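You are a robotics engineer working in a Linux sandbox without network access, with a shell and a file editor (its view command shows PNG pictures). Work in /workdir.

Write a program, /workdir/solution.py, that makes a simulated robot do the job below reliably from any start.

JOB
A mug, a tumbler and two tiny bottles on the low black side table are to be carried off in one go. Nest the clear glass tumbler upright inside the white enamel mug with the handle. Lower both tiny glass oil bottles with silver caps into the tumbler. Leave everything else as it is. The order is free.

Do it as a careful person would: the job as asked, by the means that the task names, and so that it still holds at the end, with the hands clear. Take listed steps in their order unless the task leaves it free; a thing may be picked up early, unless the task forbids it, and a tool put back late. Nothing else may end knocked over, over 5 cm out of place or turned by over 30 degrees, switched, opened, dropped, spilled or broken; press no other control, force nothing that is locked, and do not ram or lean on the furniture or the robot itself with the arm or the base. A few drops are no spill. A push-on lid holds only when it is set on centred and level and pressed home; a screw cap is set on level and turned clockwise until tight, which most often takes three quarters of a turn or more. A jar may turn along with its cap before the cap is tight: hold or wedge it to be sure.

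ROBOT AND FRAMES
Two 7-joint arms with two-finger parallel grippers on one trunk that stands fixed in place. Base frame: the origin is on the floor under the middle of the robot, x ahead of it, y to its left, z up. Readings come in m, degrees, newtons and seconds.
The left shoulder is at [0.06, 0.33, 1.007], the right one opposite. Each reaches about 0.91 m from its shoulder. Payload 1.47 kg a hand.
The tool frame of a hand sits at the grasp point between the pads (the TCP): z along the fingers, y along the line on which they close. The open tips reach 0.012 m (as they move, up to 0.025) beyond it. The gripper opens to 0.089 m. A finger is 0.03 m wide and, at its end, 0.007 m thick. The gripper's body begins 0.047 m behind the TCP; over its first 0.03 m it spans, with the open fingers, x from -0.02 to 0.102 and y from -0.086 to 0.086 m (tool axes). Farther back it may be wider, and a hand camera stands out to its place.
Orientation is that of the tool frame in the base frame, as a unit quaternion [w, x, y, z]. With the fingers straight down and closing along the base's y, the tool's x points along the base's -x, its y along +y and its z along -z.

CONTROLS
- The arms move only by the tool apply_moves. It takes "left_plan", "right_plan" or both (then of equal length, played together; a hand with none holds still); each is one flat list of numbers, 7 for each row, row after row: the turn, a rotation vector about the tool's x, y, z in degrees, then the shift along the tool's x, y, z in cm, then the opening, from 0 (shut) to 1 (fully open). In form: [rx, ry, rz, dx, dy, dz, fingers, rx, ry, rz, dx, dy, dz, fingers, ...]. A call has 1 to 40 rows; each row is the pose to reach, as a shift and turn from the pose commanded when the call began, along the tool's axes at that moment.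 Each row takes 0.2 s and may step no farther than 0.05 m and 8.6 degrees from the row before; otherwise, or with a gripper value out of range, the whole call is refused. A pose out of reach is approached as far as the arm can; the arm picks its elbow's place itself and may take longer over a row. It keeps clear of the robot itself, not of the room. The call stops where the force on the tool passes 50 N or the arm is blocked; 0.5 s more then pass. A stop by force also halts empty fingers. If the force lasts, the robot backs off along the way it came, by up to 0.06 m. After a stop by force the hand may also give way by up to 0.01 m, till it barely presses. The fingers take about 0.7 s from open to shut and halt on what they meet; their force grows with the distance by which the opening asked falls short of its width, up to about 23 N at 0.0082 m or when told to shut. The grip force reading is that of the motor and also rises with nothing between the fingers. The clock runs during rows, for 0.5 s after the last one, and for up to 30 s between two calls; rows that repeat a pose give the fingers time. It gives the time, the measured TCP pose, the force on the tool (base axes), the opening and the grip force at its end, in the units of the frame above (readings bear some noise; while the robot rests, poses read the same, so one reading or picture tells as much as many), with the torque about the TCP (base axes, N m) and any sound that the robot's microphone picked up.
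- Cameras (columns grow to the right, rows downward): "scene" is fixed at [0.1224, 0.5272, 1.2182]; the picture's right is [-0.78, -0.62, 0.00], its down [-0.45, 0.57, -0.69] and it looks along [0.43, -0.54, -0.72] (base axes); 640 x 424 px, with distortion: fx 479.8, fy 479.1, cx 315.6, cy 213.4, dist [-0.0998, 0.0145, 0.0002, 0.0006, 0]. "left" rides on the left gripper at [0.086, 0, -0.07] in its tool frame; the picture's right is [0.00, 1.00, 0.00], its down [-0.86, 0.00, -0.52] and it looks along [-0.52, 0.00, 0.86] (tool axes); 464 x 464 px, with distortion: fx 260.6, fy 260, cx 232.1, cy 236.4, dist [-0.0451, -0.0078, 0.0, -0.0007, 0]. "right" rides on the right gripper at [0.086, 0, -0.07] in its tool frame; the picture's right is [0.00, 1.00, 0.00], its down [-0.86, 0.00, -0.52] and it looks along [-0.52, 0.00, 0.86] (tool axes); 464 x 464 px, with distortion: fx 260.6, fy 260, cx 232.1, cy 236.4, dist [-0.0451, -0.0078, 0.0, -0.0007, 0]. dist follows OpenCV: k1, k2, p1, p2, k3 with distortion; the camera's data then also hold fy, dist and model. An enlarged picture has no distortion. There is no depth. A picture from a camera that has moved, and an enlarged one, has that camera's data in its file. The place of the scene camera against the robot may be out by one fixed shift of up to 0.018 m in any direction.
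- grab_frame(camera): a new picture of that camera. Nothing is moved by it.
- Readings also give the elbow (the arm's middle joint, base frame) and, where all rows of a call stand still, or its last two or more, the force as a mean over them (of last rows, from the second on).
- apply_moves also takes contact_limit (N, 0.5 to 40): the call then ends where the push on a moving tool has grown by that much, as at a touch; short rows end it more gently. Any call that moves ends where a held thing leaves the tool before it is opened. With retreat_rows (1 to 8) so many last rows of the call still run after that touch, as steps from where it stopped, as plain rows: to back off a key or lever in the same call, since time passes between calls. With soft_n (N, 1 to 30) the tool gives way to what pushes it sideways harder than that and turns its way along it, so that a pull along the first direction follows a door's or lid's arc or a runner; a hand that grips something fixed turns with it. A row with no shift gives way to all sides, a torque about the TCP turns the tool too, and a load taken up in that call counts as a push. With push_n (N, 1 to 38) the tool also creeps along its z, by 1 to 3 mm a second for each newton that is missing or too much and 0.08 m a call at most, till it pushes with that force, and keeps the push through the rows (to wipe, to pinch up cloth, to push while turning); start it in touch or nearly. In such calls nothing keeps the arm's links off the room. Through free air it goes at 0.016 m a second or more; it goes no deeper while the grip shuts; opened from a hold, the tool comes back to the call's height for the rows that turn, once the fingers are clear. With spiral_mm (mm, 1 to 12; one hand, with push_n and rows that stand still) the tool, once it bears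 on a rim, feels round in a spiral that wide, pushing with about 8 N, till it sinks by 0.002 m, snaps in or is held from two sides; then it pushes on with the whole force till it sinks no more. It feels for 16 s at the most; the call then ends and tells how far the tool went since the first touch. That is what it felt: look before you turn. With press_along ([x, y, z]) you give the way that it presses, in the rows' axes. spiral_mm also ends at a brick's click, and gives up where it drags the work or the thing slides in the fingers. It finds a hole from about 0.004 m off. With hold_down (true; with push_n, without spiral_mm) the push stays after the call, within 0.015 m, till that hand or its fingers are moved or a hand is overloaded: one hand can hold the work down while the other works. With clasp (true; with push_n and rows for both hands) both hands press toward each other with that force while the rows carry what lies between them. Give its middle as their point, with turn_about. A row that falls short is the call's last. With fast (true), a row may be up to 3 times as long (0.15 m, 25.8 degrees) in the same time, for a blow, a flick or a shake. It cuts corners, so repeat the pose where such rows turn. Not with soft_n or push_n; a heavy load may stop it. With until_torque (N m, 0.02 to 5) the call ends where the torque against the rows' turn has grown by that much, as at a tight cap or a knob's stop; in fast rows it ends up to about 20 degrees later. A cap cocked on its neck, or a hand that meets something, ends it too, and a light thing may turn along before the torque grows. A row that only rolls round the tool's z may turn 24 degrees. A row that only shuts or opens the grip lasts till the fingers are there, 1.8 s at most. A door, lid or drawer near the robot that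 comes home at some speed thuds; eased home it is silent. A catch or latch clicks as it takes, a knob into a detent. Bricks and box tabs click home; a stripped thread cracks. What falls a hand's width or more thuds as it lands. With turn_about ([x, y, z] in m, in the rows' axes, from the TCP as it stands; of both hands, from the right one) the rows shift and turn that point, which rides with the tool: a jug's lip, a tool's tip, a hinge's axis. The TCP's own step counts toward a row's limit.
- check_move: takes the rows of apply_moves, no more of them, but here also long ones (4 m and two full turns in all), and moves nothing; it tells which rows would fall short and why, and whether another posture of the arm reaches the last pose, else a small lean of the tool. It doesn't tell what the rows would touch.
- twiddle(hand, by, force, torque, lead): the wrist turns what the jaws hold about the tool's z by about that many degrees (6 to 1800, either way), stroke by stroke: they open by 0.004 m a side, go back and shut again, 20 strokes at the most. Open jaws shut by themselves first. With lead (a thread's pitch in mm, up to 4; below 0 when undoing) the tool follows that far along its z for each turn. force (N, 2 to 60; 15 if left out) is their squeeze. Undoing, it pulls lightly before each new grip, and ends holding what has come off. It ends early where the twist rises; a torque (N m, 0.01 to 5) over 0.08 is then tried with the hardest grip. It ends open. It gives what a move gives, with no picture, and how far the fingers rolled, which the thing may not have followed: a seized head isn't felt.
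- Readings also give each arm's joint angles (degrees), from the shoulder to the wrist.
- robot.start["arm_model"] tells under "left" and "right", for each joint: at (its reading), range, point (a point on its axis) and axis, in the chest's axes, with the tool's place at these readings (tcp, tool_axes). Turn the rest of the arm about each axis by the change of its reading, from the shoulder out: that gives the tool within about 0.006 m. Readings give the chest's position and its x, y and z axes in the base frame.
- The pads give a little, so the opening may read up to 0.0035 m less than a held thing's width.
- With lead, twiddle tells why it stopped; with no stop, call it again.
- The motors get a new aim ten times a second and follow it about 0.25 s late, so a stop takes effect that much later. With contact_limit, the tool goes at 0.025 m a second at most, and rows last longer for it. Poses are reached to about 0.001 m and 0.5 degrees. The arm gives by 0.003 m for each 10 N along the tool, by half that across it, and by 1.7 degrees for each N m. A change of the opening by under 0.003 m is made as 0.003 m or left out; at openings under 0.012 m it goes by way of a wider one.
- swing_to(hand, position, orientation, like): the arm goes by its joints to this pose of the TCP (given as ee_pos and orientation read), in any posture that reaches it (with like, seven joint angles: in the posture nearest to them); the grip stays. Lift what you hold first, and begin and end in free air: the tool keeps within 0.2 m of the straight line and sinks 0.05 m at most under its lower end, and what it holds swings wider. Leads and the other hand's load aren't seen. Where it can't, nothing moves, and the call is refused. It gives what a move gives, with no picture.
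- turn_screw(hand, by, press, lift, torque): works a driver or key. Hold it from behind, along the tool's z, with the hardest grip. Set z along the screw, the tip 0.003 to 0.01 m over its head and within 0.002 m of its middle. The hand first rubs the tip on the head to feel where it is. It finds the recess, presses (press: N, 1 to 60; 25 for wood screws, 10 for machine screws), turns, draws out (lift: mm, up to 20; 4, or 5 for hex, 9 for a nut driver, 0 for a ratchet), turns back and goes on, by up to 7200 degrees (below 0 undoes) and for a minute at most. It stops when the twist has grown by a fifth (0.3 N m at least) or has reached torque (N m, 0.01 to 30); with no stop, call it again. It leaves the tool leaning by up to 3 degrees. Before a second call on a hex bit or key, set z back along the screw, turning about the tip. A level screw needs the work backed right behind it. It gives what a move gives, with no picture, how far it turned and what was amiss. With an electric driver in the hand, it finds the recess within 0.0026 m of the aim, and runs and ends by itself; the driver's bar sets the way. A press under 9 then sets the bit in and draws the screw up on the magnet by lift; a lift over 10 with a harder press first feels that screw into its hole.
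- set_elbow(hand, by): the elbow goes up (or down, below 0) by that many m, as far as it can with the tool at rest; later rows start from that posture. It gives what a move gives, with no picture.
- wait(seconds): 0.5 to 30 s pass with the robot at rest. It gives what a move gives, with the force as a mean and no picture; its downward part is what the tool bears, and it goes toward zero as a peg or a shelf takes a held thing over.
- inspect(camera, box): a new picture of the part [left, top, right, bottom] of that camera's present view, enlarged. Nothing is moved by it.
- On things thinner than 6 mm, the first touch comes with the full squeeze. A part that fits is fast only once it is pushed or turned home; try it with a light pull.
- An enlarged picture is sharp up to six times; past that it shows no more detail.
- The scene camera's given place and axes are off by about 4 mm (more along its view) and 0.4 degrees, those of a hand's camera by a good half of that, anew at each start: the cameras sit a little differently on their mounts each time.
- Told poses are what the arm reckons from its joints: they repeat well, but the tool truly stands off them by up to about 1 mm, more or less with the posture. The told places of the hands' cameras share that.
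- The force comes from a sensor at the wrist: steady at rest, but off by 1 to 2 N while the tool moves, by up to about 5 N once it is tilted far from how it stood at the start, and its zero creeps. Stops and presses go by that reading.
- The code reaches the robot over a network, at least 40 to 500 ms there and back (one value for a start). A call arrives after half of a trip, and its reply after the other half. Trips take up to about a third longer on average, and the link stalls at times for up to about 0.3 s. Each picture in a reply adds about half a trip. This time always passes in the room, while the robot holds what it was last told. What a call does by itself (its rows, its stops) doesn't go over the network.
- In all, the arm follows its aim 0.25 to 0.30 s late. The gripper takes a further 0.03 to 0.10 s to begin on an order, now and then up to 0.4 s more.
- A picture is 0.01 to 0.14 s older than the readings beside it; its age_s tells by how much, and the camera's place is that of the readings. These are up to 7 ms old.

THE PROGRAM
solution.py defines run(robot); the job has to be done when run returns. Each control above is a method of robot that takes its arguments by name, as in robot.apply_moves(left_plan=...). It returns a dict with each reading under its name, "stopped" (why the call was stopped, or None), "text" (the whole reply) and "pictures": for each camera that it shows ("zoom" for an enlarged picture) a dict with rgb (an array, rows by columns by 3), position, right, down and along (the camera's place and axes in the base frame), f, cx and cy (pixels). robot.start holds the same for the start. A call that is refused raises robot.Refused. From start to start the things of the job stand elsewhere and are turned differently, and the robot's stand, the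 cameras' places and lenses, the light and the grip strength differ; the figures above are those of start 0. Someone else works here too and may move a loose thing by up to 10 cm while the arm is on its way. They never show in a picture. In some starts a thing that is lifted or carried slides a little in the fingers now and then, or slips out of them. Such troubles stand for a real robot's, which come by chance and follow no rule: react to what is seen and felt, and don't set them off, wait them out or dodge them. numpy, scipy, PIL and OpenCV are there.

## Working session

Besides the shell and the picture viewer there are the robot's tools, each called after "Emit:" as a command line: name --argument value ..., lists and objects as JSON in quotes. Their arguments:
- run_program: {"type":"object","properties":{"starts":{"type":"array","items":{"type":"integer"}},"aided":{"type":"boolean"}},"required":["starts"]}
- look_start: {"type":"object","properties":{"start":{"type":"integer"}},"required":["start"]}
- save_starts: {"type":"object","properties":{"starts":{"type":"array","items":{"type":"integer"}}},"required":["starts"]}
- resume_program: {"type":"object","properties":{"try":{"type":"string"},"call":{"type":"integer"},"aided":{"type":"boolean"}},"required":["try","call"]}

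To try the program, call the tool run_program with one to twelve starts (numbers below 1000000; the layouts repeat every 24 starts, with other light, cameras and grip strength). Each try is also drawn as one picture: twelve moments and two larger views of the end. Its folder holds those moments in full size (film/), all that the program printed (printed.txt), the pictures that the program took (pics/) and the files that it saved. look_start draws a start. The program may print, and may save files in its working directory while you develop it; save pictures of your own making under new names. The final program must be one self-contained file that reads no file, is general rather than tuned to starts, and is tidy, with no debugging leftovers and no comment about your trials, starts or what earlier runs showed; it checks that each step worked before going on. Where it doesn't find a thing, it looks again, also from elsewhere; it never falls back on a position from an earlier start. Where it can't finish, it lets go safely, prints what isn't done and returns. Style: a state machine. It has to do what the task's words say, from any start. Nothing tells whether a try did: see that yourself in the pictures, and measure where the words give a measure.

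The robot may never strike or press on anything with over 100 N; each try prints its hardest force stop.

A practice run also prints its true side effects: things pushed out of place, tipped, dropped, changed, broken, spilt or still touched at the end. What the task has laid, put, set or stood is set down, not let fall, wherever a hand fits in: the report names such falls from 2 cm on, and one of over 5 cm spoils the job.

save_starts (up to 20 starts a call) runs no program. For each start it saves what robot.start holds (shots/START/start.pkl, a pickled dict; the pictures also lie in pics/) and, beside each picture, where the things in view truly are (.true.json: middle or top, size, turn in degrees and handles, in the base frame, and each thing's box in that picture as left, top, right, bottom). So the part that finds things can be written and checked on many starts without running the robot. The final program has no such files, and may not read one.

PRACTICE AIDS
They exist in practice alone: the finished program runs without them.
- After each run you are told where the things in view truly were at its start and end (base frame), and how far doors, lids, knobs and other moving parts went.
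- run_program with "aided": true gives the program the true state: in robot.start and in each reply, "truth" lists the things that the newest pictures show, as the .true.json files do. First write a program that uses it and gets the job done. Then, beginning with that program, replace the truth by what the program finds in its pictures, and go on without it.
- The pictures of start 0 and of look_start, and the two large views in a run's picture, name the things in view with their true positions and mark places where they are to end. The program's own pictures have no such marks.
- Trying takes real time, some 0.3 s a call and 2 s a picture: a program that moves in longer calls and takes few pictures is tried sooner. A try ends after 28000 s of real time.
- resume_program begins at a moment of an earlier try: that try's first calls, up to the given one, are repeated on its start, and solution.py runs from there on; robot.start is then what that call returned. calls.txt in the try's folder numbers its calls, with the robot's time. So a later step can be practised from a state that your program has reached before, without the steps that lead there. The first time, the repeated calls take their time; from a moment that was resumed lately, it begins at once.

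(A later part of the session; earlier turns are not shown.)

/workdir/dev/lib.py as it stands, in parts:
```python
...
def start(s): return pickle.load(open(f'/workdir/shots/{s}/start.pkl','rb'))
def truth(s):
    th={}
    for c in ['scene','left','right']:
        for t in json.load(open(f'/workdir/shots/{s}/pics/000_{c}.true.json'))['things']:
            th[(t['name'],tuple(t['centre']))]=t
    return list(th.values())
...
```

```bash
cd /workdir; ls; ls dev src runs; wc -l src/*; cat src/a_head.py src/b_arm.py
```

```text
dev
pics
runs
shots
solution.py
src
start0
dev:
big.jpg
big.py
e1.py
e2.py
e3.py
e4.py
lib.py
m_left_0.jpg
m_left_12.jpg
m_right_0.jpg
m_right_12.jpg
m_scene_0.jpg
m_scene_12.jpg
mont.py
ortho.png
ortho.py
sheet.jpg
sheet.py
t.jpg
t.png
t1.py
t2.py
t3.py
t4.py
t5.py
t6.py
tab.py
wire.py
xcore.py

runs:
003_start13
004_start13
005_start13
006_start13
007_start13

src:
a_head.py
b_arm.py
c_view.py
d_table.py
   91 src/a_head.py
  108 src/b_arm.py
   95 src/c_view.py
   62 src/d_table.py
  356 total
"""Nest the glass tumbler in the enamel mug and lower both tiny oil bottles into the tumbler.

The program is a state machine (class Job). It finds the table and the things on it in its
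pictures, calibrates the hand cameras on those things, and plans each motion against a model
of the arms and the room. A bottle that cannot be taken from above and brought to the tumbler
by one hand is first stood on a free spot of the table. Lengths are in metres.
"""
from dataclasses import dataclass, field

import cv2
import numpy as np
from scipy import ndimage
from scipy.optimize import least_squares
from scipy.spatial.transform import Rotation

HANDS = ("left", "right")
UP = np.array([0.0, 0.0, 1.0])
FULL_OPEN = 0.0889

TABLE_TOP = 0.45
TABLE_SIZE = (0.55, 0.50)


class Trouble(Exception):
    """A step did not work out; the state machine decides what follows."""


# ---------------------------------------------------------------- geometry

def unit(v):
    v = np.asarray(v, float)
    return v / np.linalg.norm(v, axis=-1, keepdims=True)


def heading(degrees):
    a = np.radians(degrees)
    return np.stack([np.cos(a), np.sin(a), np.zeros_like(a)], -1)


def bearing(v):
    return float(np.degrees(np.arctan2(v[1], v[0])))


def at_height(p, z):
    return np.array([p[0], p[1], z], float)


def flat_distance(a, b):
    return np.linalg.norm(np.asarray(a)[..., :2] - np.asarray(b)[..., :2], axis=-1)


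def turn(axis, degrees):
    return Rotation.from_rotvec(unit(axis) * np.radians(degrees)).as_matrix()


def angle_between(a, b):
    return np.degrees(Rotation.from_matrix(a.T @ b).magnitude())


def tool_axes(yaw, tilt=0.0, lean=0.0):
    """Fingers down with the camera on the side `yaw`, then pointed toward that side by `tilt`
    and sideways by `lean`."""
    x = heading(yaw)
    axes = np.stack([x, np.cross(-UP, x), -UP], 1)
    return axes @ turn([0, 1, 0], tilt) @ turn([1, 0, 0], lean)


@dataclass
class Pose:
    p: np.ndarray
    R: np.ndarray

    def shifted(self, by):
        return Pose(self.p + by, self.R)

    def to_base(self, local):
        return self.p + np.asarray(local) @ self.R.T

    def to_local(self, points):
        return (np.asarray(points) - self.p) @ self.R


def poses_between(a, b, step, step_degrees):
    """Evenly spaced poses on the straight way from a to b, without a itself."""
    spin = Rotation.from_matrix(a.R.T @ b.R).as_rotvec()
    n = int(max(1, np.ceil(np.linalg.norm(b.p - a.p) / step),
                np.ceil(np.degrees(np.linalg.norm(spin)) / step_degrees)))
    return [Pose(a.p + (b.p - a.p) * k / n, a.R @ Rotation.from_rotvec(spin * k / n).as_matrix())
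            for k in range(1, n + 1)]


# ---------------------------------------------------------------- the arms' shape and motion

def tip_reach(opening):
    """How far the finger tips stand beyond the TCP at this opening."""
    return np.sqrt(0.055 ** 2 - (opening / 2 - 0.009) ** 2) - 0.030


def hand_spheres(opening):
    """Spheres (x, y, z, radius in the tool frame) that cover the gripper and its camera."""
    tip, half = tip_reach(opening), opening / 2
    swing = np.arcsin((half - 0.009) / 0.055) + np.radians(33)
    spheres = []
    for side in (-1, 1):
        for x in (-0.0105, 0.0, 0.0105):
            spheres += [(x, side * (half + 0.004), tip - back, 0.005)
                        for back in (0.005, 0.014, 0.023, 0.032)]
        spheres += [(x, side * (half + 0.011), tip - 0.046, 0.010) for x in (-0.008, 0.008)]
        spheres += [(0, side * (half + 0.026), tip - 0.061, 0.012),
                    (0, side * (0.035 + 0.044 * np.sin(swing)), -0.091 + 0.044 * np.cos(swing), 0.012)]
        spheres += [(0, side * 0.030, -0.068, 0.027), (0, side * 0.022, -0.100, 0.035),
                    (0, side * 0.012, -0.132, 0.040)]
    spheres += [(0, 0, -0.068, 0.027), (-0.040, 0, -0.105, 0.028), (0, -0.044, -0.165, 0.015),
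                (0.088, 0, -0.076, 0.022), (0.066, 0, -0.094, 0.012), (0.048, 0, -0.108, 0.012),
                (0, 0, -0.170, 0.041), (0, 0, -0.205, 0.045), (0, 0, -0.245, 0.052)]
    return np.array(spheres)


class Arm:
    """Kinematics of one arm for batches of joint angles (radians), in the base frame."""

    def __init__(self, model, chest):
        self.zero = np.radians(model["at"])
        self.low, self.high = np.radians(model["range"]).T
        self.points = chest.to_base(model["point"])
        self.axes = unit(np.array(model["axis"]) @ chest.R.T)
        self.tcp = chest.to_base(model["tcp"])
        self.tool = Rotation.from_matrix(chest.R @ np.array(model["tool_axes"]).T).as_matrix()
        self.cross = [np.cross(np.eye(3), axis) for axis in self.axes]
        self.shoulder = self.points[1]
        upper, elbow, wrist = self.points[2:5]
        fore = self.axes[4] * ((elbow - wrist) @ self.axes[4])
        links = [(1, self.shoulder + (upper - self.shoulder) * k, 0.080) for k in (0.0, 0.3, 0.6)]
        links += [(3, elbow + self.axes[3] * k, 0.075) for k in (-0.035, 0.035)]
        links += [(3, wrist + fore * k, 0.062) for k in (0.9, 0.7, 0.55)]
        links += [(4, wrist + fore * k, 0.070) for k in (0.38, 0.2)]
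        links += [(4, wrist + self.axes[5] * k, 0.056) for k in (-0.035, 0.0, 0.035)]
        self.link_index = [link[0] for link in links]
        self.link_centres = np.array([link[1] for link in links])
        self.link_radii = np.array([link[2] for link in links])

    def frames(self, q):
        """Rotation and shift of each link against the arm's reference posture."""
        R = np.broadcast_to(np.eye(3), (len(q), 3, 3))
        t = np.zeros((len(q), 3))
        out = []
        for j, K in enumerate(self.cross):
            a = (q[:, j] - self.zero[j])[:, None, None]
            joint = np.eye(3) + np.sin(a) * K + (1 - np.cos(a)) * (K @ K)
            turned = R @ joint
            t = t + R @ self.points[j] - turned @ self.points[j]
            R = turned
            out.append((R, t))
        return out

    def forward(self, q):
        R, t = self.frames(q)[-1]
        return R @ self.tcp + t, R @ self.tool

    def pose(self, q):
        p, R = self.forward(q[None])
        return Pose(p[0], R[0])

    def solve(self, p, R, q, rounds=40):
        """Joint angles near q for the tool poses p, R, and whether each pose is reached."""
        q = np.array(q, float)
        margin = np.radians(4)
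        for k in range(rounds + 1):
            frames = self.frames(q)
            tcp = frames[-1][0] @ self.tcp + frames[-1][1]
            spin = Rotation.from_matrix(R @ (frames[-1][0] @ self.tool).transpose(0, 2, 1)).as_rotvec()
            error = np.concatenate([p - tcp, 0.25 * spin], 1)
            size = np.linalg.norm(error, axis=1)
            if k == rounds or size.max() < 2e-4:
                break
            axes = np.stack([F @ self.axes[j] for j, (F, _) in enumerate(frames)], 1)
            points = np.stack([F @ self.points[j] + t for j, (F, t) in enumerate(frames)], 1)
            J = np.concatenate([np.cross(axes, tcp[:, None] - points), 0.25 * axes], 2)
            damping = (1e-5 + 0.02 * size)[:, None, None] * np.eye(6)
            step = (J @ np.linalg.solve(J.transpose(0, 2, 1) @ J + damping, error[..., None]))[..., 0]
            step /= np.maximum(1, np.abs(step).max(1, keepdims=True) / 0.4)
            q = np.clip(q + step, self.low + margin, self.high - margin)
        return q, size < 6e-4

    def stretch(self, q):
        """Distance from the shoulder to the wrist; it is largest with a straight elbow."""
        R, t = self.frames(q)[4]
        return np.linalg.norm(R @ self.points[4] + t - self.shoulder, axis=1)

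    def spheres(self, q, on_tool):
        """Centres (n, m, 3) and radii (m) of the links' spheres followed by those on the tool."""
        frames = self.frames(q)
        links = [frames[j][0] @ c + frames[j][1] for j, c in zip(self.link_index, self.link_centres)]
        R, t = frames[-1]
        tool = (self.tcp + on_tool[:, :3] @ self.tool.T) @ R.transpose(0, 2, 1) + t[:, None]
        return (np.concatenate([np.stack(links, 1), tool], 1),
                np.concatenate([self.link_radii, on_tool[:, 3]]))
```

```bash
cd /workdir; cat src/c_view.py src/d_table.py; cat dev/lib.py dev/xcore.py dev/t6.py dev/sheet.py
```

```text
# ---------------------------------------------------------------- pictures

class View:
    """One picture with its camera. A hand camera's mounting error is taken from `mount`."""

    def __init__(self, picture, mount=None, tool=None, opening=FULL_OPEN):
        self.rgb = np.asarray(picture["rgb"], np.float32)
        axes = np.stack([picture["right"], picture["down"], picture["along"]], 1)
        self.told = Pose(np.array(picture["position"], float), Rotation.from_matrix(axes).as_matrix())
        self.focal = np.array([picture["f"], picture.get("fy", picture["f"])])
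        self.centre = np.array([picture["cx"], picture["cy"]])
        self.dist = np.array(picture.get("dist", np.zeros(5)), float)
        self.mount = np.zeros(6) if mount is None else mount
        self.tool, self.opening = tool, opening
        self.light = np.log(self.rgb.mean(2) + 12.0)
        self.visible = self._not_behind_gripper()

    @property
    def camera(self):
        return mounted(self.told, self.mount)

    def pixels(self, points):
        local = self.camera.to_local(points)
        depth = np.maximum(local[..., 2], 1e-3)
        x, y = local[..., 0] / depth, local[..., 1] / depth
        k1, k2, p1, p2, _ = self.dist
        r = np.minimum(x * x + y * y, 2.5)
        gain = 1 + k1 * r + k2 * r * r
        bent = [x * gain + 2 * p1 * x * y + p2 * (r + 2 * x * x),
                y * gain + p1 * (r + 2 * y * y) + 2 * p2 * x * y]
        return np.stack(bent, -1) * self.focal + self.centre

    def pixel_size(self, point):
        """The length that one pixel covers at this point."""
        return self.camera.to_local(point)[2] / self.focal[0]

    def _not_behind_gripper(self):
        mask = np.ones(self.light.shape, np.uint8)
        if self.tool is not None:
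            tip, half = tip_reach(self.opening) + 0.002, self.opening / 2
            parts = [[(x, y, z) for x in (-0.024, 0.026) for y in (-0.06, 0.06) for z in (-0.046, -0.08)]]
            for side in (-1, 1):
                outline = [(half - 0.002, tip), (half + 0.010, tip), (half + 0.012, tip - 0.035),
                           (half - 0.002, tip - 0.06)]
                joint = [(half, tip - 0.036), (half + 0.018, tip - 0.036), (half + 0.042, tip - 0.066),
                         (half, tip - 0.066)]
                parts += [[(x, side * y, z) for x in (-0.018, 0.018) for y, z in shape]
                          for shape in (outline, joint)]
            for part in parts:
                corners = np.clip(self.pixels(self.tool.to_base(part)), -4000, 4000).astype(np.int32)
                cv2.fillConvexPoly(mask, cv2.convexHull(corners), 0)
        return mask.astype(np.float32)

    def sample(self, points, image=None):
        """The picture's values at a grid of points, and where those are in sight."""
        px = np.clip(self.pixels(points), -50, 5000).astype(np.float32)
        values = cv2.remap(self.light if image is None else image, px[..., 0], px[..., 1],
                           cv2.INTER_LINEAR, borderMode=cv2.BORDER_REPLICATE)
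        seen = cv2.remap(self.visible, px[..., 0], px[..., 1], cv2.INTER_LINEAR, borderValue=0)
        return values, seen > 0.99


def mounted(camera, mount):
    """The camera's pose after a small shift and turn in its own axes."""
    return Pose(camera.to_base(mount[:3]), camera.R @ Rotation.from_rotvec(mount[3:]).as_matrix())


class Patch:
    """A level grid of points; pictures are resampled on it, so level circles look round."""

    def __init__(self, frame, low, high, cell):
        self.frame, self.low, self.cell = frame, np.array(low, float), cell
        u, v = np.meshgrid(*(np.arange(a, b + cell / 2, cell) for a, b in zip(low, high)))
        self.flat = frame.to_base(np.stack([u, v, np.zeros_like(u)], -1))

    @classmethod
    def around(cls, point, half, cell):
        return cls(Pose(at_height(point, 0), np.eye(3)), (-half, -half), (half, half), cell)

    def at(self, z):
        return self.flat + z * UP

    def peaks(self, score, apart, count):
        """The best local maxima of a map on this grid, as (value, point)."""
        size = 2 * int(apart / self.cell) + 1
        rows, columns = np.nonzero(score >= ndimage.maximum_filter(score, size))
        order = np.argsort(-score[rows, columns])[:count]
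        return [(float(score[rows[k], columns[k]]), self.flat[rows[k], columns[k]].copy()) for k in order]


def gradient(image, blur):
    smooth = cv2.GaussianBlur(image, (0, 0), blur)
    return cv2.Sobel(smooth, cv2.CV_32F, 1, 0) / 8, cv2.Sobel(smooth, cv2.CV_32F, 0, 1) / 8


# ---------------------------------------------------------------- finding the table

def table_outline():
    """Points on the table's three free edges with their outward normals, in the table's frame."""
    width, depth = TABLE_SIZE
    along, across = np.linspace(0.01, 0.99, 28), np.linspace(0.01, 0.5, 14)
    points = ([(width * k, 0) for k in along] + [(0, depth * k) for k in along]
              + [(width * k, depth) for k in across])
    normals = [(0, -1)] * len(along) + [(-1, 0)] * len(along) + [(0, 1)] * len(across)
    return np.array(points, float), np.array(normals, float)


def edge_evidence(patch, views, blur):
    """Per view: how strongly each cell is a step from dark to light, along x and y, and how dark it is."""
    maps = []
    for view in views:
        light, seen = view.sample(patch.at(TABLE_TOP), cv2.GaussianBlur(view.light, (0, 0), 1.0))
        if seen.sum() < 100:
            continue
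        seen = ndimage.binary_erosion(seen, iterations=2)
        dark = np.clip(1 - (light - np.percentile(light[seen], 20) - 0.25) / 0.3, -1, 1)
        gx, gy = gradient(np.minimum(light, np.percentile(light[seen], 20) + 1.1), blur)
        weight = (1.0 if view.tool is not None else 0.4) * seen / (np.hypot(gx, gy) + 0.12 / blur)
        maps.append((gx * weight, gy * weight, dark * seen))
    return [np.sum(layer, 0).astype(np.float32) for layer in zip(*maps)]


def find_table(views):
    """The frame of the table (origin under its front left corner, x along its front) and a score."""
    points, normals = table_outline()
    inside = np.array([(u, v) for u in np.linspace(0.03, 0.52, 8) for v in np.linspace(0.03, 0.22, 4)])
    base = Pose(np.zeros(3), np.eye(3))

    def scores(patch, maps, places, yaw):
        R = turn(UP, yaw)[:2, :2]

        def read(layer, offsets):
            cells = ((places[:, None] + offsets @ R.T - patch.low) / patch.cell).astype(np.float32)
            return cv2.remap(layer, cells[..., 0], cells[..., 1], cv2.INTER_LINEAR)

        outward = normals @ R.T
        edges = read(maps[0], points) * outward[:, 0] + read(maps[1], points) * outward[:, 1]
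        return edges.mean(1) + 0.15 * read(maps[2], inside).mean(1)

    def best(patch, maps, xs, ys, yaws):
        places = np.stack(np.meshgrid(xs, ys), -1).reshape(-1, 2)
        table = np.array([scores(patch, maps, places, yaw) for yaw in yaws])
        i, j = np.unravel_index(table.argmax(), table.shape)
        return places[j], yaws[i], float(table[i, j])

    patch = Patch(base, (-0.1, -0.9), (1.3, 0.9), 0.008)
    place, yaw, _ = best(patch, edge_evidence(patch, views, 1.5), np.arange(0, 0.9, 0.015),
                         np.arange(-0.7, 0.8, 0.015), np.arange(-180, 30, 3.0))
    patch = Patch(base, (-0.1, -0.9), (1.3, 0.9), 0.002)
    maps = edge_evidence(patch, views, 2.0)
    for span, twist in ((0.024, 4.0), (0.005, 0.8)):
        steps = np.linspace(-1, 1, 17)
        place, yaw, score = best(patch, maps, place[0] + span * steps, place[1] + span * steps,
                                 yaw + twist * steps)
    return Pose(at_height(place, 0), turn(UP, yaw)), score


import json,pickle,numpy as np,cv2
from scipy.spatial.transform import Rotation as Rot
S=np.sqrt(.5)
U=np.array([S,-S,0]);V=np.array([S,S,0]);Z=np.array([0,0,1.])
RR=np.stack([U,V,Z],1)
def start(s): return pickle.load(open(f'/workdir/shots/{s}/start.pkl','rb'))
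def truth(s):
    th={}
    for c in ['scene','left','right']:
        for t in json.load(open(f'/workdir/shots/{s}/pics/000_{c}.true.json'))['things']:
            th[(t['name'],tuple(t['centre']))]=t
    return list(th.values())
def origin(s):
    m=[t for t in truth(s) if t['name']=='enamel mug'][0]['centre']
    g=0.05*S
    o0=np.array([0.4674,0.2822,0])
    d=np.round((np.array(m)[:2]-[0.456,0.2935])/g)*g
    return o0+[d[0],d[1],0]
def r2b(s,p): return origin(s)+np.asarray(p,float)@RR.T
def b2r(s,p): return (np.asarray(p,float)-origin(s))@RR
def proj(c,P):
    P=np.asarray(P,float)-c['position']
    x=P@np.array(c['right']);y=P@np.array(c['down']);z=P@np.array(c['along'])
    x=x/z;y=y/z
    if 'dist' in c and c['dist'] is not None:
        k1,k2,p1,p2,k3=c['dist'];r=np.minimum(x*x+y*y,2.5)
        g=1+k1*r+k2*r*r+k3*r**3
        x,y=x*g+2*p1*x*y+p2*(r+2*x*x),y*g+p1*(r+2*y*y)+2*p2*x*y
    return np.stack([c['f']*x+c['cx'],c.get('fy',c['f'])*y+c['cy']],-1)
def ray(c,px):
    K=np.array([[c['f'],0,c['cx']],[0,c.get('fy',c['f']),c['cy']],[0,0,1]])
    p=cv2.undistortPointsIter(np.array(px,float).reshape(-1,1,2),K,np.array(c.get('dist',[0]*5),float),None,None,(3,30,1e-9))[:,0]
    d=p[:,:1]*np.array(c['right'])+p[:,1:]*np.array(c['down'])+np.array(c['along'])
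    d/=np.linalg.norm(d,axis=1,keepdims=True)
    return d[0] if np.ndim(px)==1 else d
def onz(c,px,z):
    d=ray(c,px);return c['position']+d*((z-c['position'][2])/d[...,2])[...,None]
def tri(os_,ds):
    A=0;b=0
    for o,d in zip(os_,ds):
        M=np.eye(3)-np.outer(d,d);A=A+M;b=b+M@o
    p=np.linalg.solve(A,b)
    return p,[np.linalg.norm(np.cross(p-o,d)) for o,d in zip(os_,ds)]
def loadpic(p):
    c=json.load(open(p[:-4]+'.json'))
    for k in ['position','right','down','along']: c[k]=np.array(c[k])
    c['rgb']=cv2.imread(p)[...,::-1].copy();return c
def gam(im,g=0.6): return (255*(im/255.)**g).astype(np.uint8)
import glob
def load_src(g,upto='zz'):
    for f in sorted(glob.glob('/workdir/src/*.py')):
        if f.split('/')[-1][0]<=upto: exec(compile(open(f).read(),f,'exec'),g)
import numpy as np, cv2, time
from scipy.spatial.transform import Rotation as Rot
S=np.sqrt(.5)
U=np.array([S,-S,0]);V=np.array([S,S,0]);Z=np.array([0,0,1.])
RR=np.stack([U,V,Z],1)
def qmat(q): return Rot.from_quat([q[1],q[2],q[3],q[0]]).as_matrix()
def matq(R):
    q=Rot.from_matrix(R).as_quat();return [float(q[3]),float(q[0]),float(q[1]),float(q[2])]
def down(yaw):
    return Rot.from_euler('z',yaw,degrees=True).as_matrix()@np.diag([-1.,1,-1])
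def proj(c,P):
    P=np.asarray(P,float)-c['position']
    x=P@np.array(c['right']);y=P@np.array(c['down']);z=P@np.array(c['along'])
    x=x/z;y=y/z
    if c.get('dist') is not None:
        k1,k2,p1,p2,k3=c['dist'];r=np.minimum(x*x+y*y,2.5)
        g=1+k1*r+k2*r*r+k3*r**3
        x,y=x*g+2*p1*x*y+p2*(r+2*x*x),y*g+p1*(r+2*y*y)+2*p2*x*y
    return np.stack([c['f']*x+c['cx'],c.get('fy',c['f'])*y+c['cy']],-1)
class X:
    def __init__(s,robot):
        s.r=robot;s.st=dict(robot.start);s.open={h:min(1,s.st[h+'_opening']/0.0889) for h in('left','right')}
        s.pics=dict(robot.start['pictures'])
    def up(s,rep):
        s.st.update({k:v for k,v in rep.items()});s.pics.update(rep.get('pictures') or {});return rep
    def pose(s,h): return np.array(s.st[h+'_ee_pos']),qmat(s.st[h+'_orientation'])
    def go(s,h,p=None,R=None,op=None,step=0.04,hold=0,**kw):
        p0,R0=s.pose(h)
        p=p0 if p is None else np.array(p,float);R=R0 if R is None else R
        if op is not None: s.open[h]=min(1,op/0.0889)
        d=R0.T@(p-p0);rv=Rot.from_matrix(R0.T@R).as_rotvec(degrees=True)
        n=int(max(1,np.ceil(np.linalg.norm(d)/step),np.ceil(np.linalg.norm(rv)/8)))
        rows=[[*(rv*k/n),*(d*100*k/n),s.open[h]] for k in list(range(1,n+1))+[n]*hold]
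        t=time.time()
        rep=s.up(s.r.apply_moves(**{h+'_plan':[float(x) for r in rows for x in r]},**kw))
        p1,R1=s.pose(h)
        print(h,'go',p.round(4),'err',((p1-p)*1000).round(1),'rot',round(Rot.from_matrix(R.T@R1).magnitude()*57.3,2),'stop',rep['stopped'],'q',rep[h+'_joint angles'],'F',rep[h+'_contact_force'],'op',rep[h+'_opening'],rep[h+'_grip_force'],'clk',rep['clock'],'pics',list(rep.get('pictures') or []),round(time.time()-t,1))
        return rep
    def grab(s,c):
        return s.up(s.r.grab_frame(camera=c))['pictures'][c]
    def zoom(s,cn,P,rad,c=None):
        c=c or s.grab(cn)
        px=proj(c,P);r=rad*c['f']/((np.array(P)-c['position'])@c['along'])
        H,W=c['rgb'].shape[:2]
        box=[int(max(0,px[0]-r)),int(max(0,px[1]-r)),int(min(W,px[0]+r)),int(min(H,px[1]+r))]
        rep=s.r.inspect(camera=cn,box=box);z=rep['pictures']['zoom']
        print('zoom',cn,box,{k:(v.shape if k=='rgb' else v) for k,v in z.items()})
        return z
from lib import *
import time,os
load_src(globals(),'d')
def toolpose(d,h):
    q=d[h+'_orientation'];return Pose(np.array(d[h+'_ee_pos']),Rot.from_quat(q[1:]+q[:1]).as_matrix())
for s in sorted(map(int,os.listdir('../shots'))):
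    d=start(s);t=time.time()
    views=[View(d['pictures'][h],None,toolpose(d,h)) for h in HANDS]+[View(d['pictures']['scene'])]
    T,sc=find_table(views)
    print(s,b2r(s,T.p).round(4),b2r(s,T.to_base([0.55,0.13,0])).round(4),round(bearing(T.R[:,0]),2),round(sc,2),round(time.time()-t,1))
    if s==0: cv2.imwrite('t.png',np.hstack([v.rgb[...,::-1]*(0.5+0.5*v.visible[...,None])+60*(1-v.visible[...,None])*[0,0,1] for v in views[:2]]))
import cv2,numpy as np,sys
def sheet(files,out,n=3,size=620,g=0.7):
    ims=[]
    for f in files:
        im=cv2.imread(f) if isinstance(f,str) else f
        if isinstance(f,str): im=(255*(im/255.)**g).astype(np.uint8)
        s=size/max(im.shape[:2]);im=cv2.resize(im,None,fx=s,fy=s,interpolation=cv2.INTER_CUBIC if s>1 else cv2.INTER_AREA)
        im=cv2.copyMakeBorder(im,0,size-im.shape[0],0,size-im.shape[1],0)
        if isinstance(f,str): cv2.putText(im,f.split('/')[-1],(5,18),0,0.55,(0,255,255),1)
        ims.append(im)
    while len(ims)%n: ims.append(ims[0]*0)
    cv2.imwrite(out,np.vstack([np.hstack(ims[i:i+n]) for i in range(0,len(ims),n)]),[1,92])
if __name__=='__main__':
    sheet(sys.argv[3:],'/workdir/dev/sheet.jpg',int(sys.argv[1]),int(sys.argv[2]))
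```

View /workdir/start0/pics/000_scene.png

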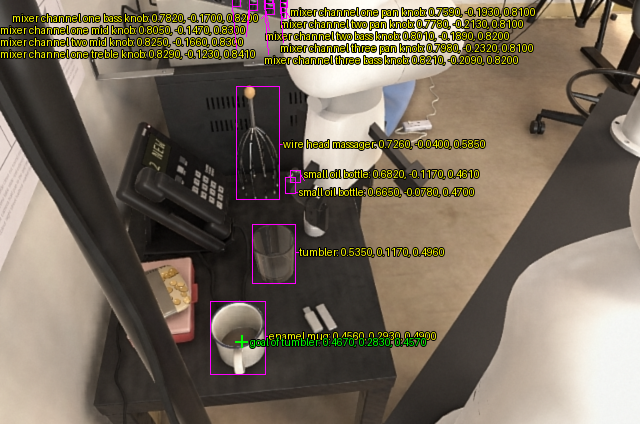

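```bash
cd /workdir/dev; python3 sheet.py 4 464 ../shots/{0,1,3,5,6,9}/pics/000_{left,right}.png; cat t5.py | head -120; cat ../shots/0/pics/000_scene.true.json | head -80
```

```text
from lib import *
import time
exec(open('../src/a_head.py').read()+open('../src/b_arm.py').read())
boxes=np.array([[-0.085,-0.258,0,0.465,0.243,0.45-0.02],[0.48,-0.318,0,1.1,0.25,0.735],[0.505,-0.295,0,1.1,0.25,0.78],[0.505,-0.2,0,1.1,0.25,0.83],[0.505,-0.08,0,1.1,0.25,0.92],
 [-2,0.245,0,2,1,3],[0.19,0.02,0,0.42,0.25,0.56],[0.19,0.08,0,0.42,0.25,0.68]])
cyl=[[-0.27,0,0.035,1.8],[0.4115,-0.045,0.048,0.56],[0.4115,-0.045,0.035,0.585],[0.4115,-0.045,0.018,0.61],[0.4115,-0.045,0.012,0.725],[0.2666,-0.159,0.025,0.55],[0.2666,-0.159,0.036,0.633]]
def sdf(P,cyl):
    c=(boxes[:,:3]+boxes[:,3:])/2;h=(boxes[:,3:]-boxes[:,:3])/2
    d=np.abs(P[...,None,:]-c)-h
    d=np.linalg.norm(np.maximum(d,0),axis=-1)+np.minimum(d.max(-1),0)
    cy=np.array(cyl);e=np.stack([np.linalg.norm(P[...,None,:2]-cy[:,:2],axis=-1)-cy[:,2],P[...,None,2]-cy[:,3]],-1)
    e=np.linalg.norm(np.maximum(e,0),axis=-1)+np.minimum(e.max(-1),0)
    return np.minimum(d.min(-1),e.min(-1))
for s in [0,1,3,5,6,8,10,18]:
    d=start(s)
    for name,G,op,extra in [('A',[0.395,-0.115,0.45+0.032],0.036,[[0.435,-0.131,0.012,0.478]]),('B',[0.435,-0.131,0.45+0.019],0.036,[]),('Atop',[0.395,-0.115,0.45+0.046],0.026,[[0.435,-0.131,0.012,0.478]])]:
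      for h in HANDS:
        a=Arm(d['arm_model'][h],Pose(np.array(d['chest position']),np.array(d['chest axes']).T))
        cand=[(y,t) for y in range(-180,180,10) for t in ([0] if name=='Atop' else range(-50,61,5))]
        R=np.array([tool_axes(y-45,t) for y,t in cand]);p=r2b(s,G)-R[:,:,2]*(tip_reach(0.024)-0.008)
        sp=hand_spheres(op)
        hc=(sdf(b2r(s,p[:,None]+sp[:,:3]@R.transpose(0,2,1)),cyl+extra)-sp[:,3]).min(1)
        k=np.where(hc>0.002)[0]
        if not len(k): print(s,name,h,'hand none');continue
        res=[]
        for q7 in (-150,0,150):
            q0=np.radians([0,50,0,80,0,20,q7]);q0[0]=np.arctan2(*(r2b(s,G)-a.shoulder)[1::-1])*a.axes[0][2]
            q,ok=a.solve(p[k],R[k],np.tile(q0,(len(k),1)),60)
            C,r=a.spheres(q,sp);cl=(sdf(b2r(s,C),cyl+extra)-r).min(1);st=a.stretch(q)
            res+=[(round(float(cl[i]),3),cand[k[i]],round(float(st[i]),3),np.degrees(q[i]).round().astype(int).tolist()) for i in np.where(ok&(st<0.645))[0]]
        res.sort(reverse=True)
        print(s,name,h,len(res),[r[:3] for r in res[:1]],'up',[r for r in res if r[1][1]>0][:1],'dn',[r for r in res if r[1][1]<0][:1])
{"time_s": 0.0, "things": [{"name": "tumbler", "centre": [0.535, 0.117, 0.496], "size": [0.08, 0.078, 0.092], "yaw": 36.0, "tilt": 0, "foot_top_z": [0.45, 0.542], "box": [252, 224, 295, 283]}, {"name": "enamel mug", "centre": [0.456, 0.293, 0.49], "size": [0.118, 0.086, 0.08], "yaw": 135.0, "tilt": 0, "foot_top_z": [0.45, 0.53], "handles": [[0.416, 0.334, 0.501]], "box": [210, 301, 265, 374]}, {"name": "small oil bottle", "centre": [0.682, -0.117, 0.461], "size": [0.024, 0.024, 0.022], "yaw": -135.0, "tilt": 0, "foot_top_z": [0.45, 0.472], "box": [290, 170, 300, 182]}, {"name": "small oil bottle", "centre": [0.665, -0.078, 0.47], "size":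 [0.024, 0.024, 0.04], "yaw": -135.0, "tilt": 0, "foot_top_z": [0.45, 0.49], "box": [285, 177, 295, 193]}, {"name": "mixer channel one fader", "centre": [0.711, -0.241, 0.786], "handles": [[0.711, -0.241, 0.787]], "moves": "slides", "axis": [0.67, 0.67, 0.3], "now": 0.045, "shut_open": [0.0, 0.06]}, {"name": "mixer channel one pan knob", "centre": [0.759, -0.193, 0.81], "handles": [[0.758, -0.193, 0.811]], "moves": "turns", "axis": [0.21, 0.21, -0.95], "pivot": [0.76, -0.191, 0.801], "now": -0.0, "shut_open": [-135.0, 135.0], "box": [281, 7, 286, 18]}, {"name": "mixer channel two fader", "centre": [0.731, -0.26, 0.786], "handles": [[0.731, -0.26, 0.787]], "moves": "slides", "axis": [0.67, 0.67, 0.3], "now": 0.045, "shut_open": [0.0, 0.06]}, {"name": "mixer channel one bass knob", "centre": [0.782, -0.17, 0.82], "handles": [[0.782, -0.17, 0.821]], "moves": "turns", "axis": [0.21, 0.21, -0.95], "pivot": [0.784, -0.168, 0.812], "now": -0.0, "shut_open": [-135.0, 135.0], "box": [265, 3, 274, 14]}, {"name": "mixer channel two pan knob", "centre": [0.778, -0.213, 0.81], "handles": [[0.778, -0.213, 0.811]], "moves": "turns", "axis": [0.21, 0.21, -0.95], "pivot": [0.78, -0.211, 0.801], "now": -0.0, "shut_open": [-135.0, 135.0], "box": [280, 2, 286, 12]}, {"name": "mixer channel one mid knob", "centre": [0.805, -0.147, 0.83], "handles": [[0.805, -0.147, 0.832]], "moves": "turns", "axis": [0.21, 0.21, -0.95], "pivot": [0.807, -0.145, 0.822], "now": -0.0, "shut_open": [-135.0, 135.0], "box": [249, -1, 257, 10]}, {"name": "mixer channel two bass knob", "centre": [0.801, -0.189, 0.82], "handles": [[0.801, -0.19, 0.821]], "moves": "turns", "axis": [0.21, 0.21, -0.95], "pivot": [0.803, -0.187, 0.812], "now": -0.0, "shut_open": [-135.0, 135.0], "box": [265, -2, 273, 8]}, {"name": "mixer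 channel three pan knob", "centre": [0.798, -0.232, 0.81], "handles": [[0.797, -0.232, 0.811]], "moves": "turns", "axis": [0.21, 0.21, -0.95], "pivot": [0.799, -0.23, 0.801], "now": -0.0, "shut_open": [-135.0, 135.0], "box": [280, -2, 287, 7]}, {"name": "wire head massager", "centre": [0.726, -0.04, 0.585], "size": [0.094, 0.09, 0.27], "yaw": -135.0, "tilt": 0, "foot_top_z": [0.45, 0.72], "box": [236, 86, 279, 199]}, {"name": "mixer channel two mid knob", "centre": [0.825, -0.166, 0.83], "handles": [[0.824, -0.166, 0.832]], "moves": "turns", "axis": [0.21, 0.21, -0.95], "pivot": [0.827, -0.164, 0.822], "now": -0.0, "shut_open": [-135.0, 135.0], "box": [249, -5, 257, 4]}, {"name": "mixer channel one treble knob", "centre": [0.829, -0.123, 0.841], "handles": [[0.828, -0.124, 0.842]], "moves": "turns", "axis": [0.21, 0.21, -0.95], "pivot": [0.83, -0.121, 0.832], "now": -0.0, "shut_open": [-135.0, 135.0], "box": [232, -4, 240, 6]}, {"name": "mixer channel three bass knob", "centre": [0.821, -0.209, 0.82], "handles": [[0.821, -0.209, 0.821]], "moves": "turns", "axis": [0.21, 0.21, -0.95], "pivot": [0.823, -0.207, 0.812], "now": -0.0, "shut_open": [-135.0, 135.0], "box": [264, -6, 272, 3]}]}
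```

View /workdir/dev/sheet.jpg

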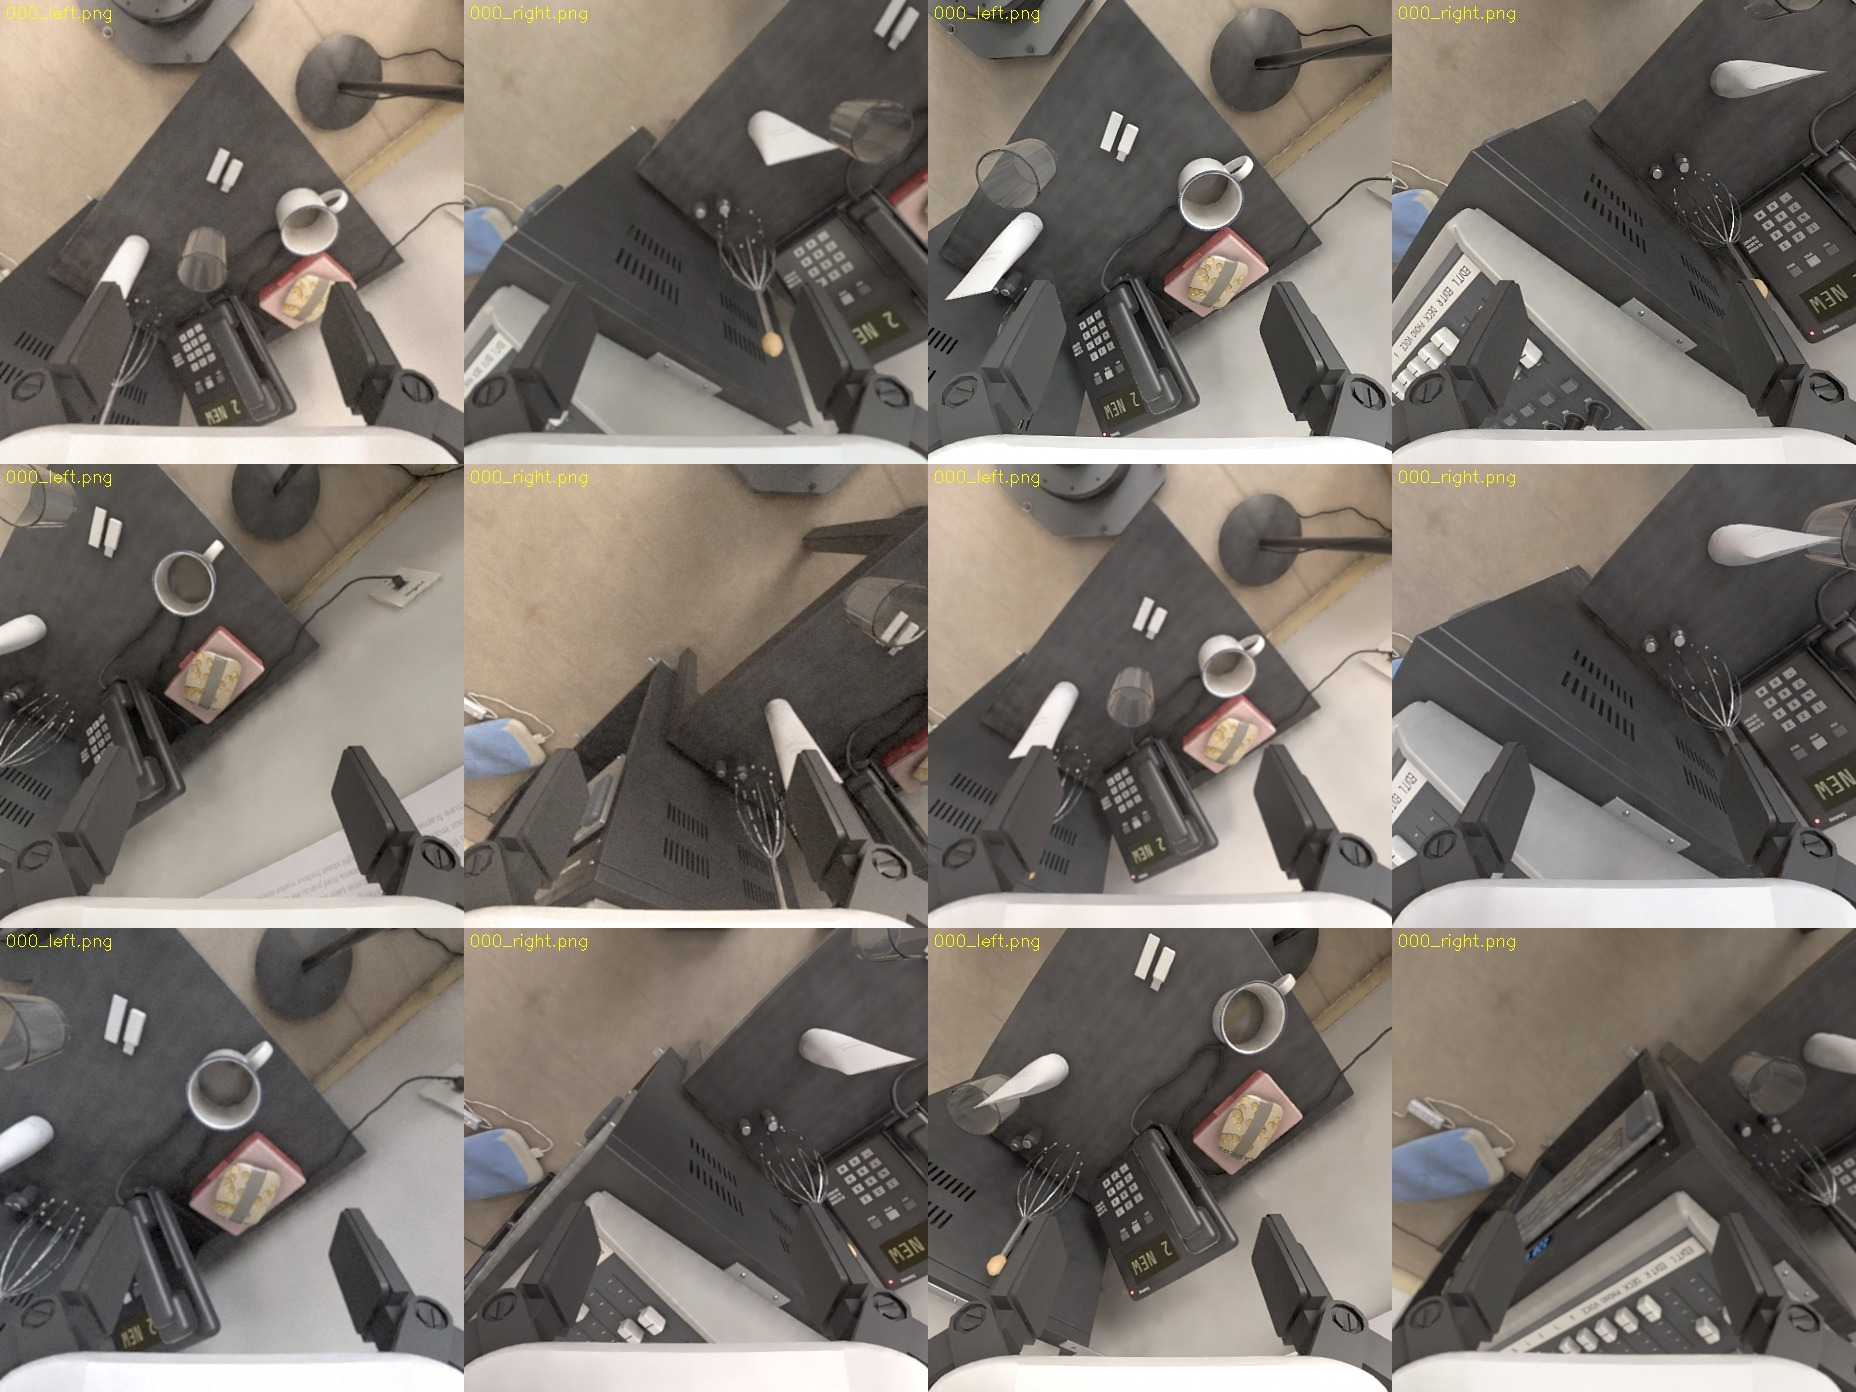

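```bash
cd /workdir/dev; ls ../runs/004_start13/pics/*.png ../runs/005_start13/pics/*.png ../runs/006_start13/pics/*.png ../runs/007_start13/pics/*.png | tr '\n' ' '; python3 - <<'E'
from lib import *
import collections
c=collections.Counter()
for s in range(28):
    for t in truth(s):
        if 'mixer' not in t['name']: c[t['name']]+=1
print(c)
d=start(0);print([k for k in d]);print(d['arm_model']['left']['range']);print(d['text'][:1500] if 'text' in d else '')
E
python3 sheet.py 4 464 $(ls ../runs/004_start13/pics/*zoom.png | head -12)
```

```text
../runs/004_start13/pics/000_left.png ../runs/004_start13/pics/000_right.png ../runs/004_start13/pics/000_scene.png ../runs/004_start13/pics/003_zoom.png ../runs/004_start13/pics/006_zoom.png ../runs/004_start13/pics/008_zoom.png ../runs/004_start13/pics/011_zoom.png ../runs/004_start13/pics/014_left.png ../runs/004_start13/pics/015_zoom.png ../runs/004_start13/pics/019_left.png ../runs/004_start13/pics/020_zoom.png ../runs/004_start13/pics/025_left.png ../runs/004_start13/pics/026_zoom.png ../runs/004_start13/pics/030_right.png ../runs/004_start13/pics/031_zoom.png ../runs/004_start13/pics/033_right.png ../runs/004_start13/pics/034_zoom.png ../runs/005_start13/pics/000_left.png ../runs/005_start13/pics/000_right.png ../runs/005_start13/pics/000_scene.png ../runs/005_start13/pics/006_left.png ../runs/005_start13/pics/012_left.png ../runs/005_start13/pics/017_left.png ../runs/006_start13/pics/031_left.png ../runs/006_start13/pics/035_left.png ../runs/006_start13/pics/036_zoom.png ../runs/007_start13/pics/018_left.png ../runs/007_start13/pics/041_left.png Counter({'small oil bottle': 56, 'tumbler': 28, 'enamel mug': 28, 'floor lamp': 15, 'wire head massager': 14, 'hand cream tube': 9, 'oil bottle cap': 7, 'phone handset': 4,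 'memory stick': 4, 'bag of cashews': 3, 'handset cord': 3, 'cable marker': 3, 'drive case lid': 1, 'hand cream cap': 1, 'drive case': 1, 'desk phone messages key': 1, 'phone line': 1})
['stopped', 'text', 'clock', 'left_ee_pos', 'left_orientation', 'left_contact_force', 'left_torque', 'left_opening', 'left_grip_force', 'left_joint angles', 'left_elbow', 'right_ee_pos', 'right_orientation', 'right_contact_force', 'right_torque', 'right_opening', 'right_grip_force', 'right_joint angles', 'right_elbow', 'chest position', 'chest axes', 'pictures', 'arm_model']
[[-175.0, 175.0], [-116.0, 118.0], [-175.0, 175.0], [-3.0, 181.0], [-175.0, 175.0], [-95.0, 178.0], [-175.0, 175.0]]
clock: 0.0
left_ee_pos: [0.356, 0.1633, 0.7956]
left_orientation: [0.0, 0.0, 1.0, 0.0]
left_contact_force: [0.0, 0.0, 0.0]
left_torque: [0.0, 0.0, 0.0]
left_opening: 0.0888
left_grip_force: 0.1
left_joint angles: [35.6, -4.7, -6.4, 155.3, -1.1, 29.3, -149.8]
left_elbow: [0.0858, 0.3179, 1.3031]
right_ee_pos: [0.5652, -0.1239, 0.8174]
right_orientation: [-0.001, 0.001, 1.0, 0.001]
right_contact_force: [0.0, 0.0, 0.0]
right_torque: [0.0, 0.0, 0.0]
right_opening: 0.0888
right_grip_force: 0.1
right_joint angles: [-10.4, 30.4, 36.2, 108.7, -23.4, 48.5, -142.1]
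right_elbow: [0.2469, -0.333, 1.2382]
chest position: [-0.0002, 0.0, 1.0069]
chest axes: [[1.0, 0.0, 0.0], [0.0, 1.0, 0.0], [0.0, 0.0, 1.0]]
```

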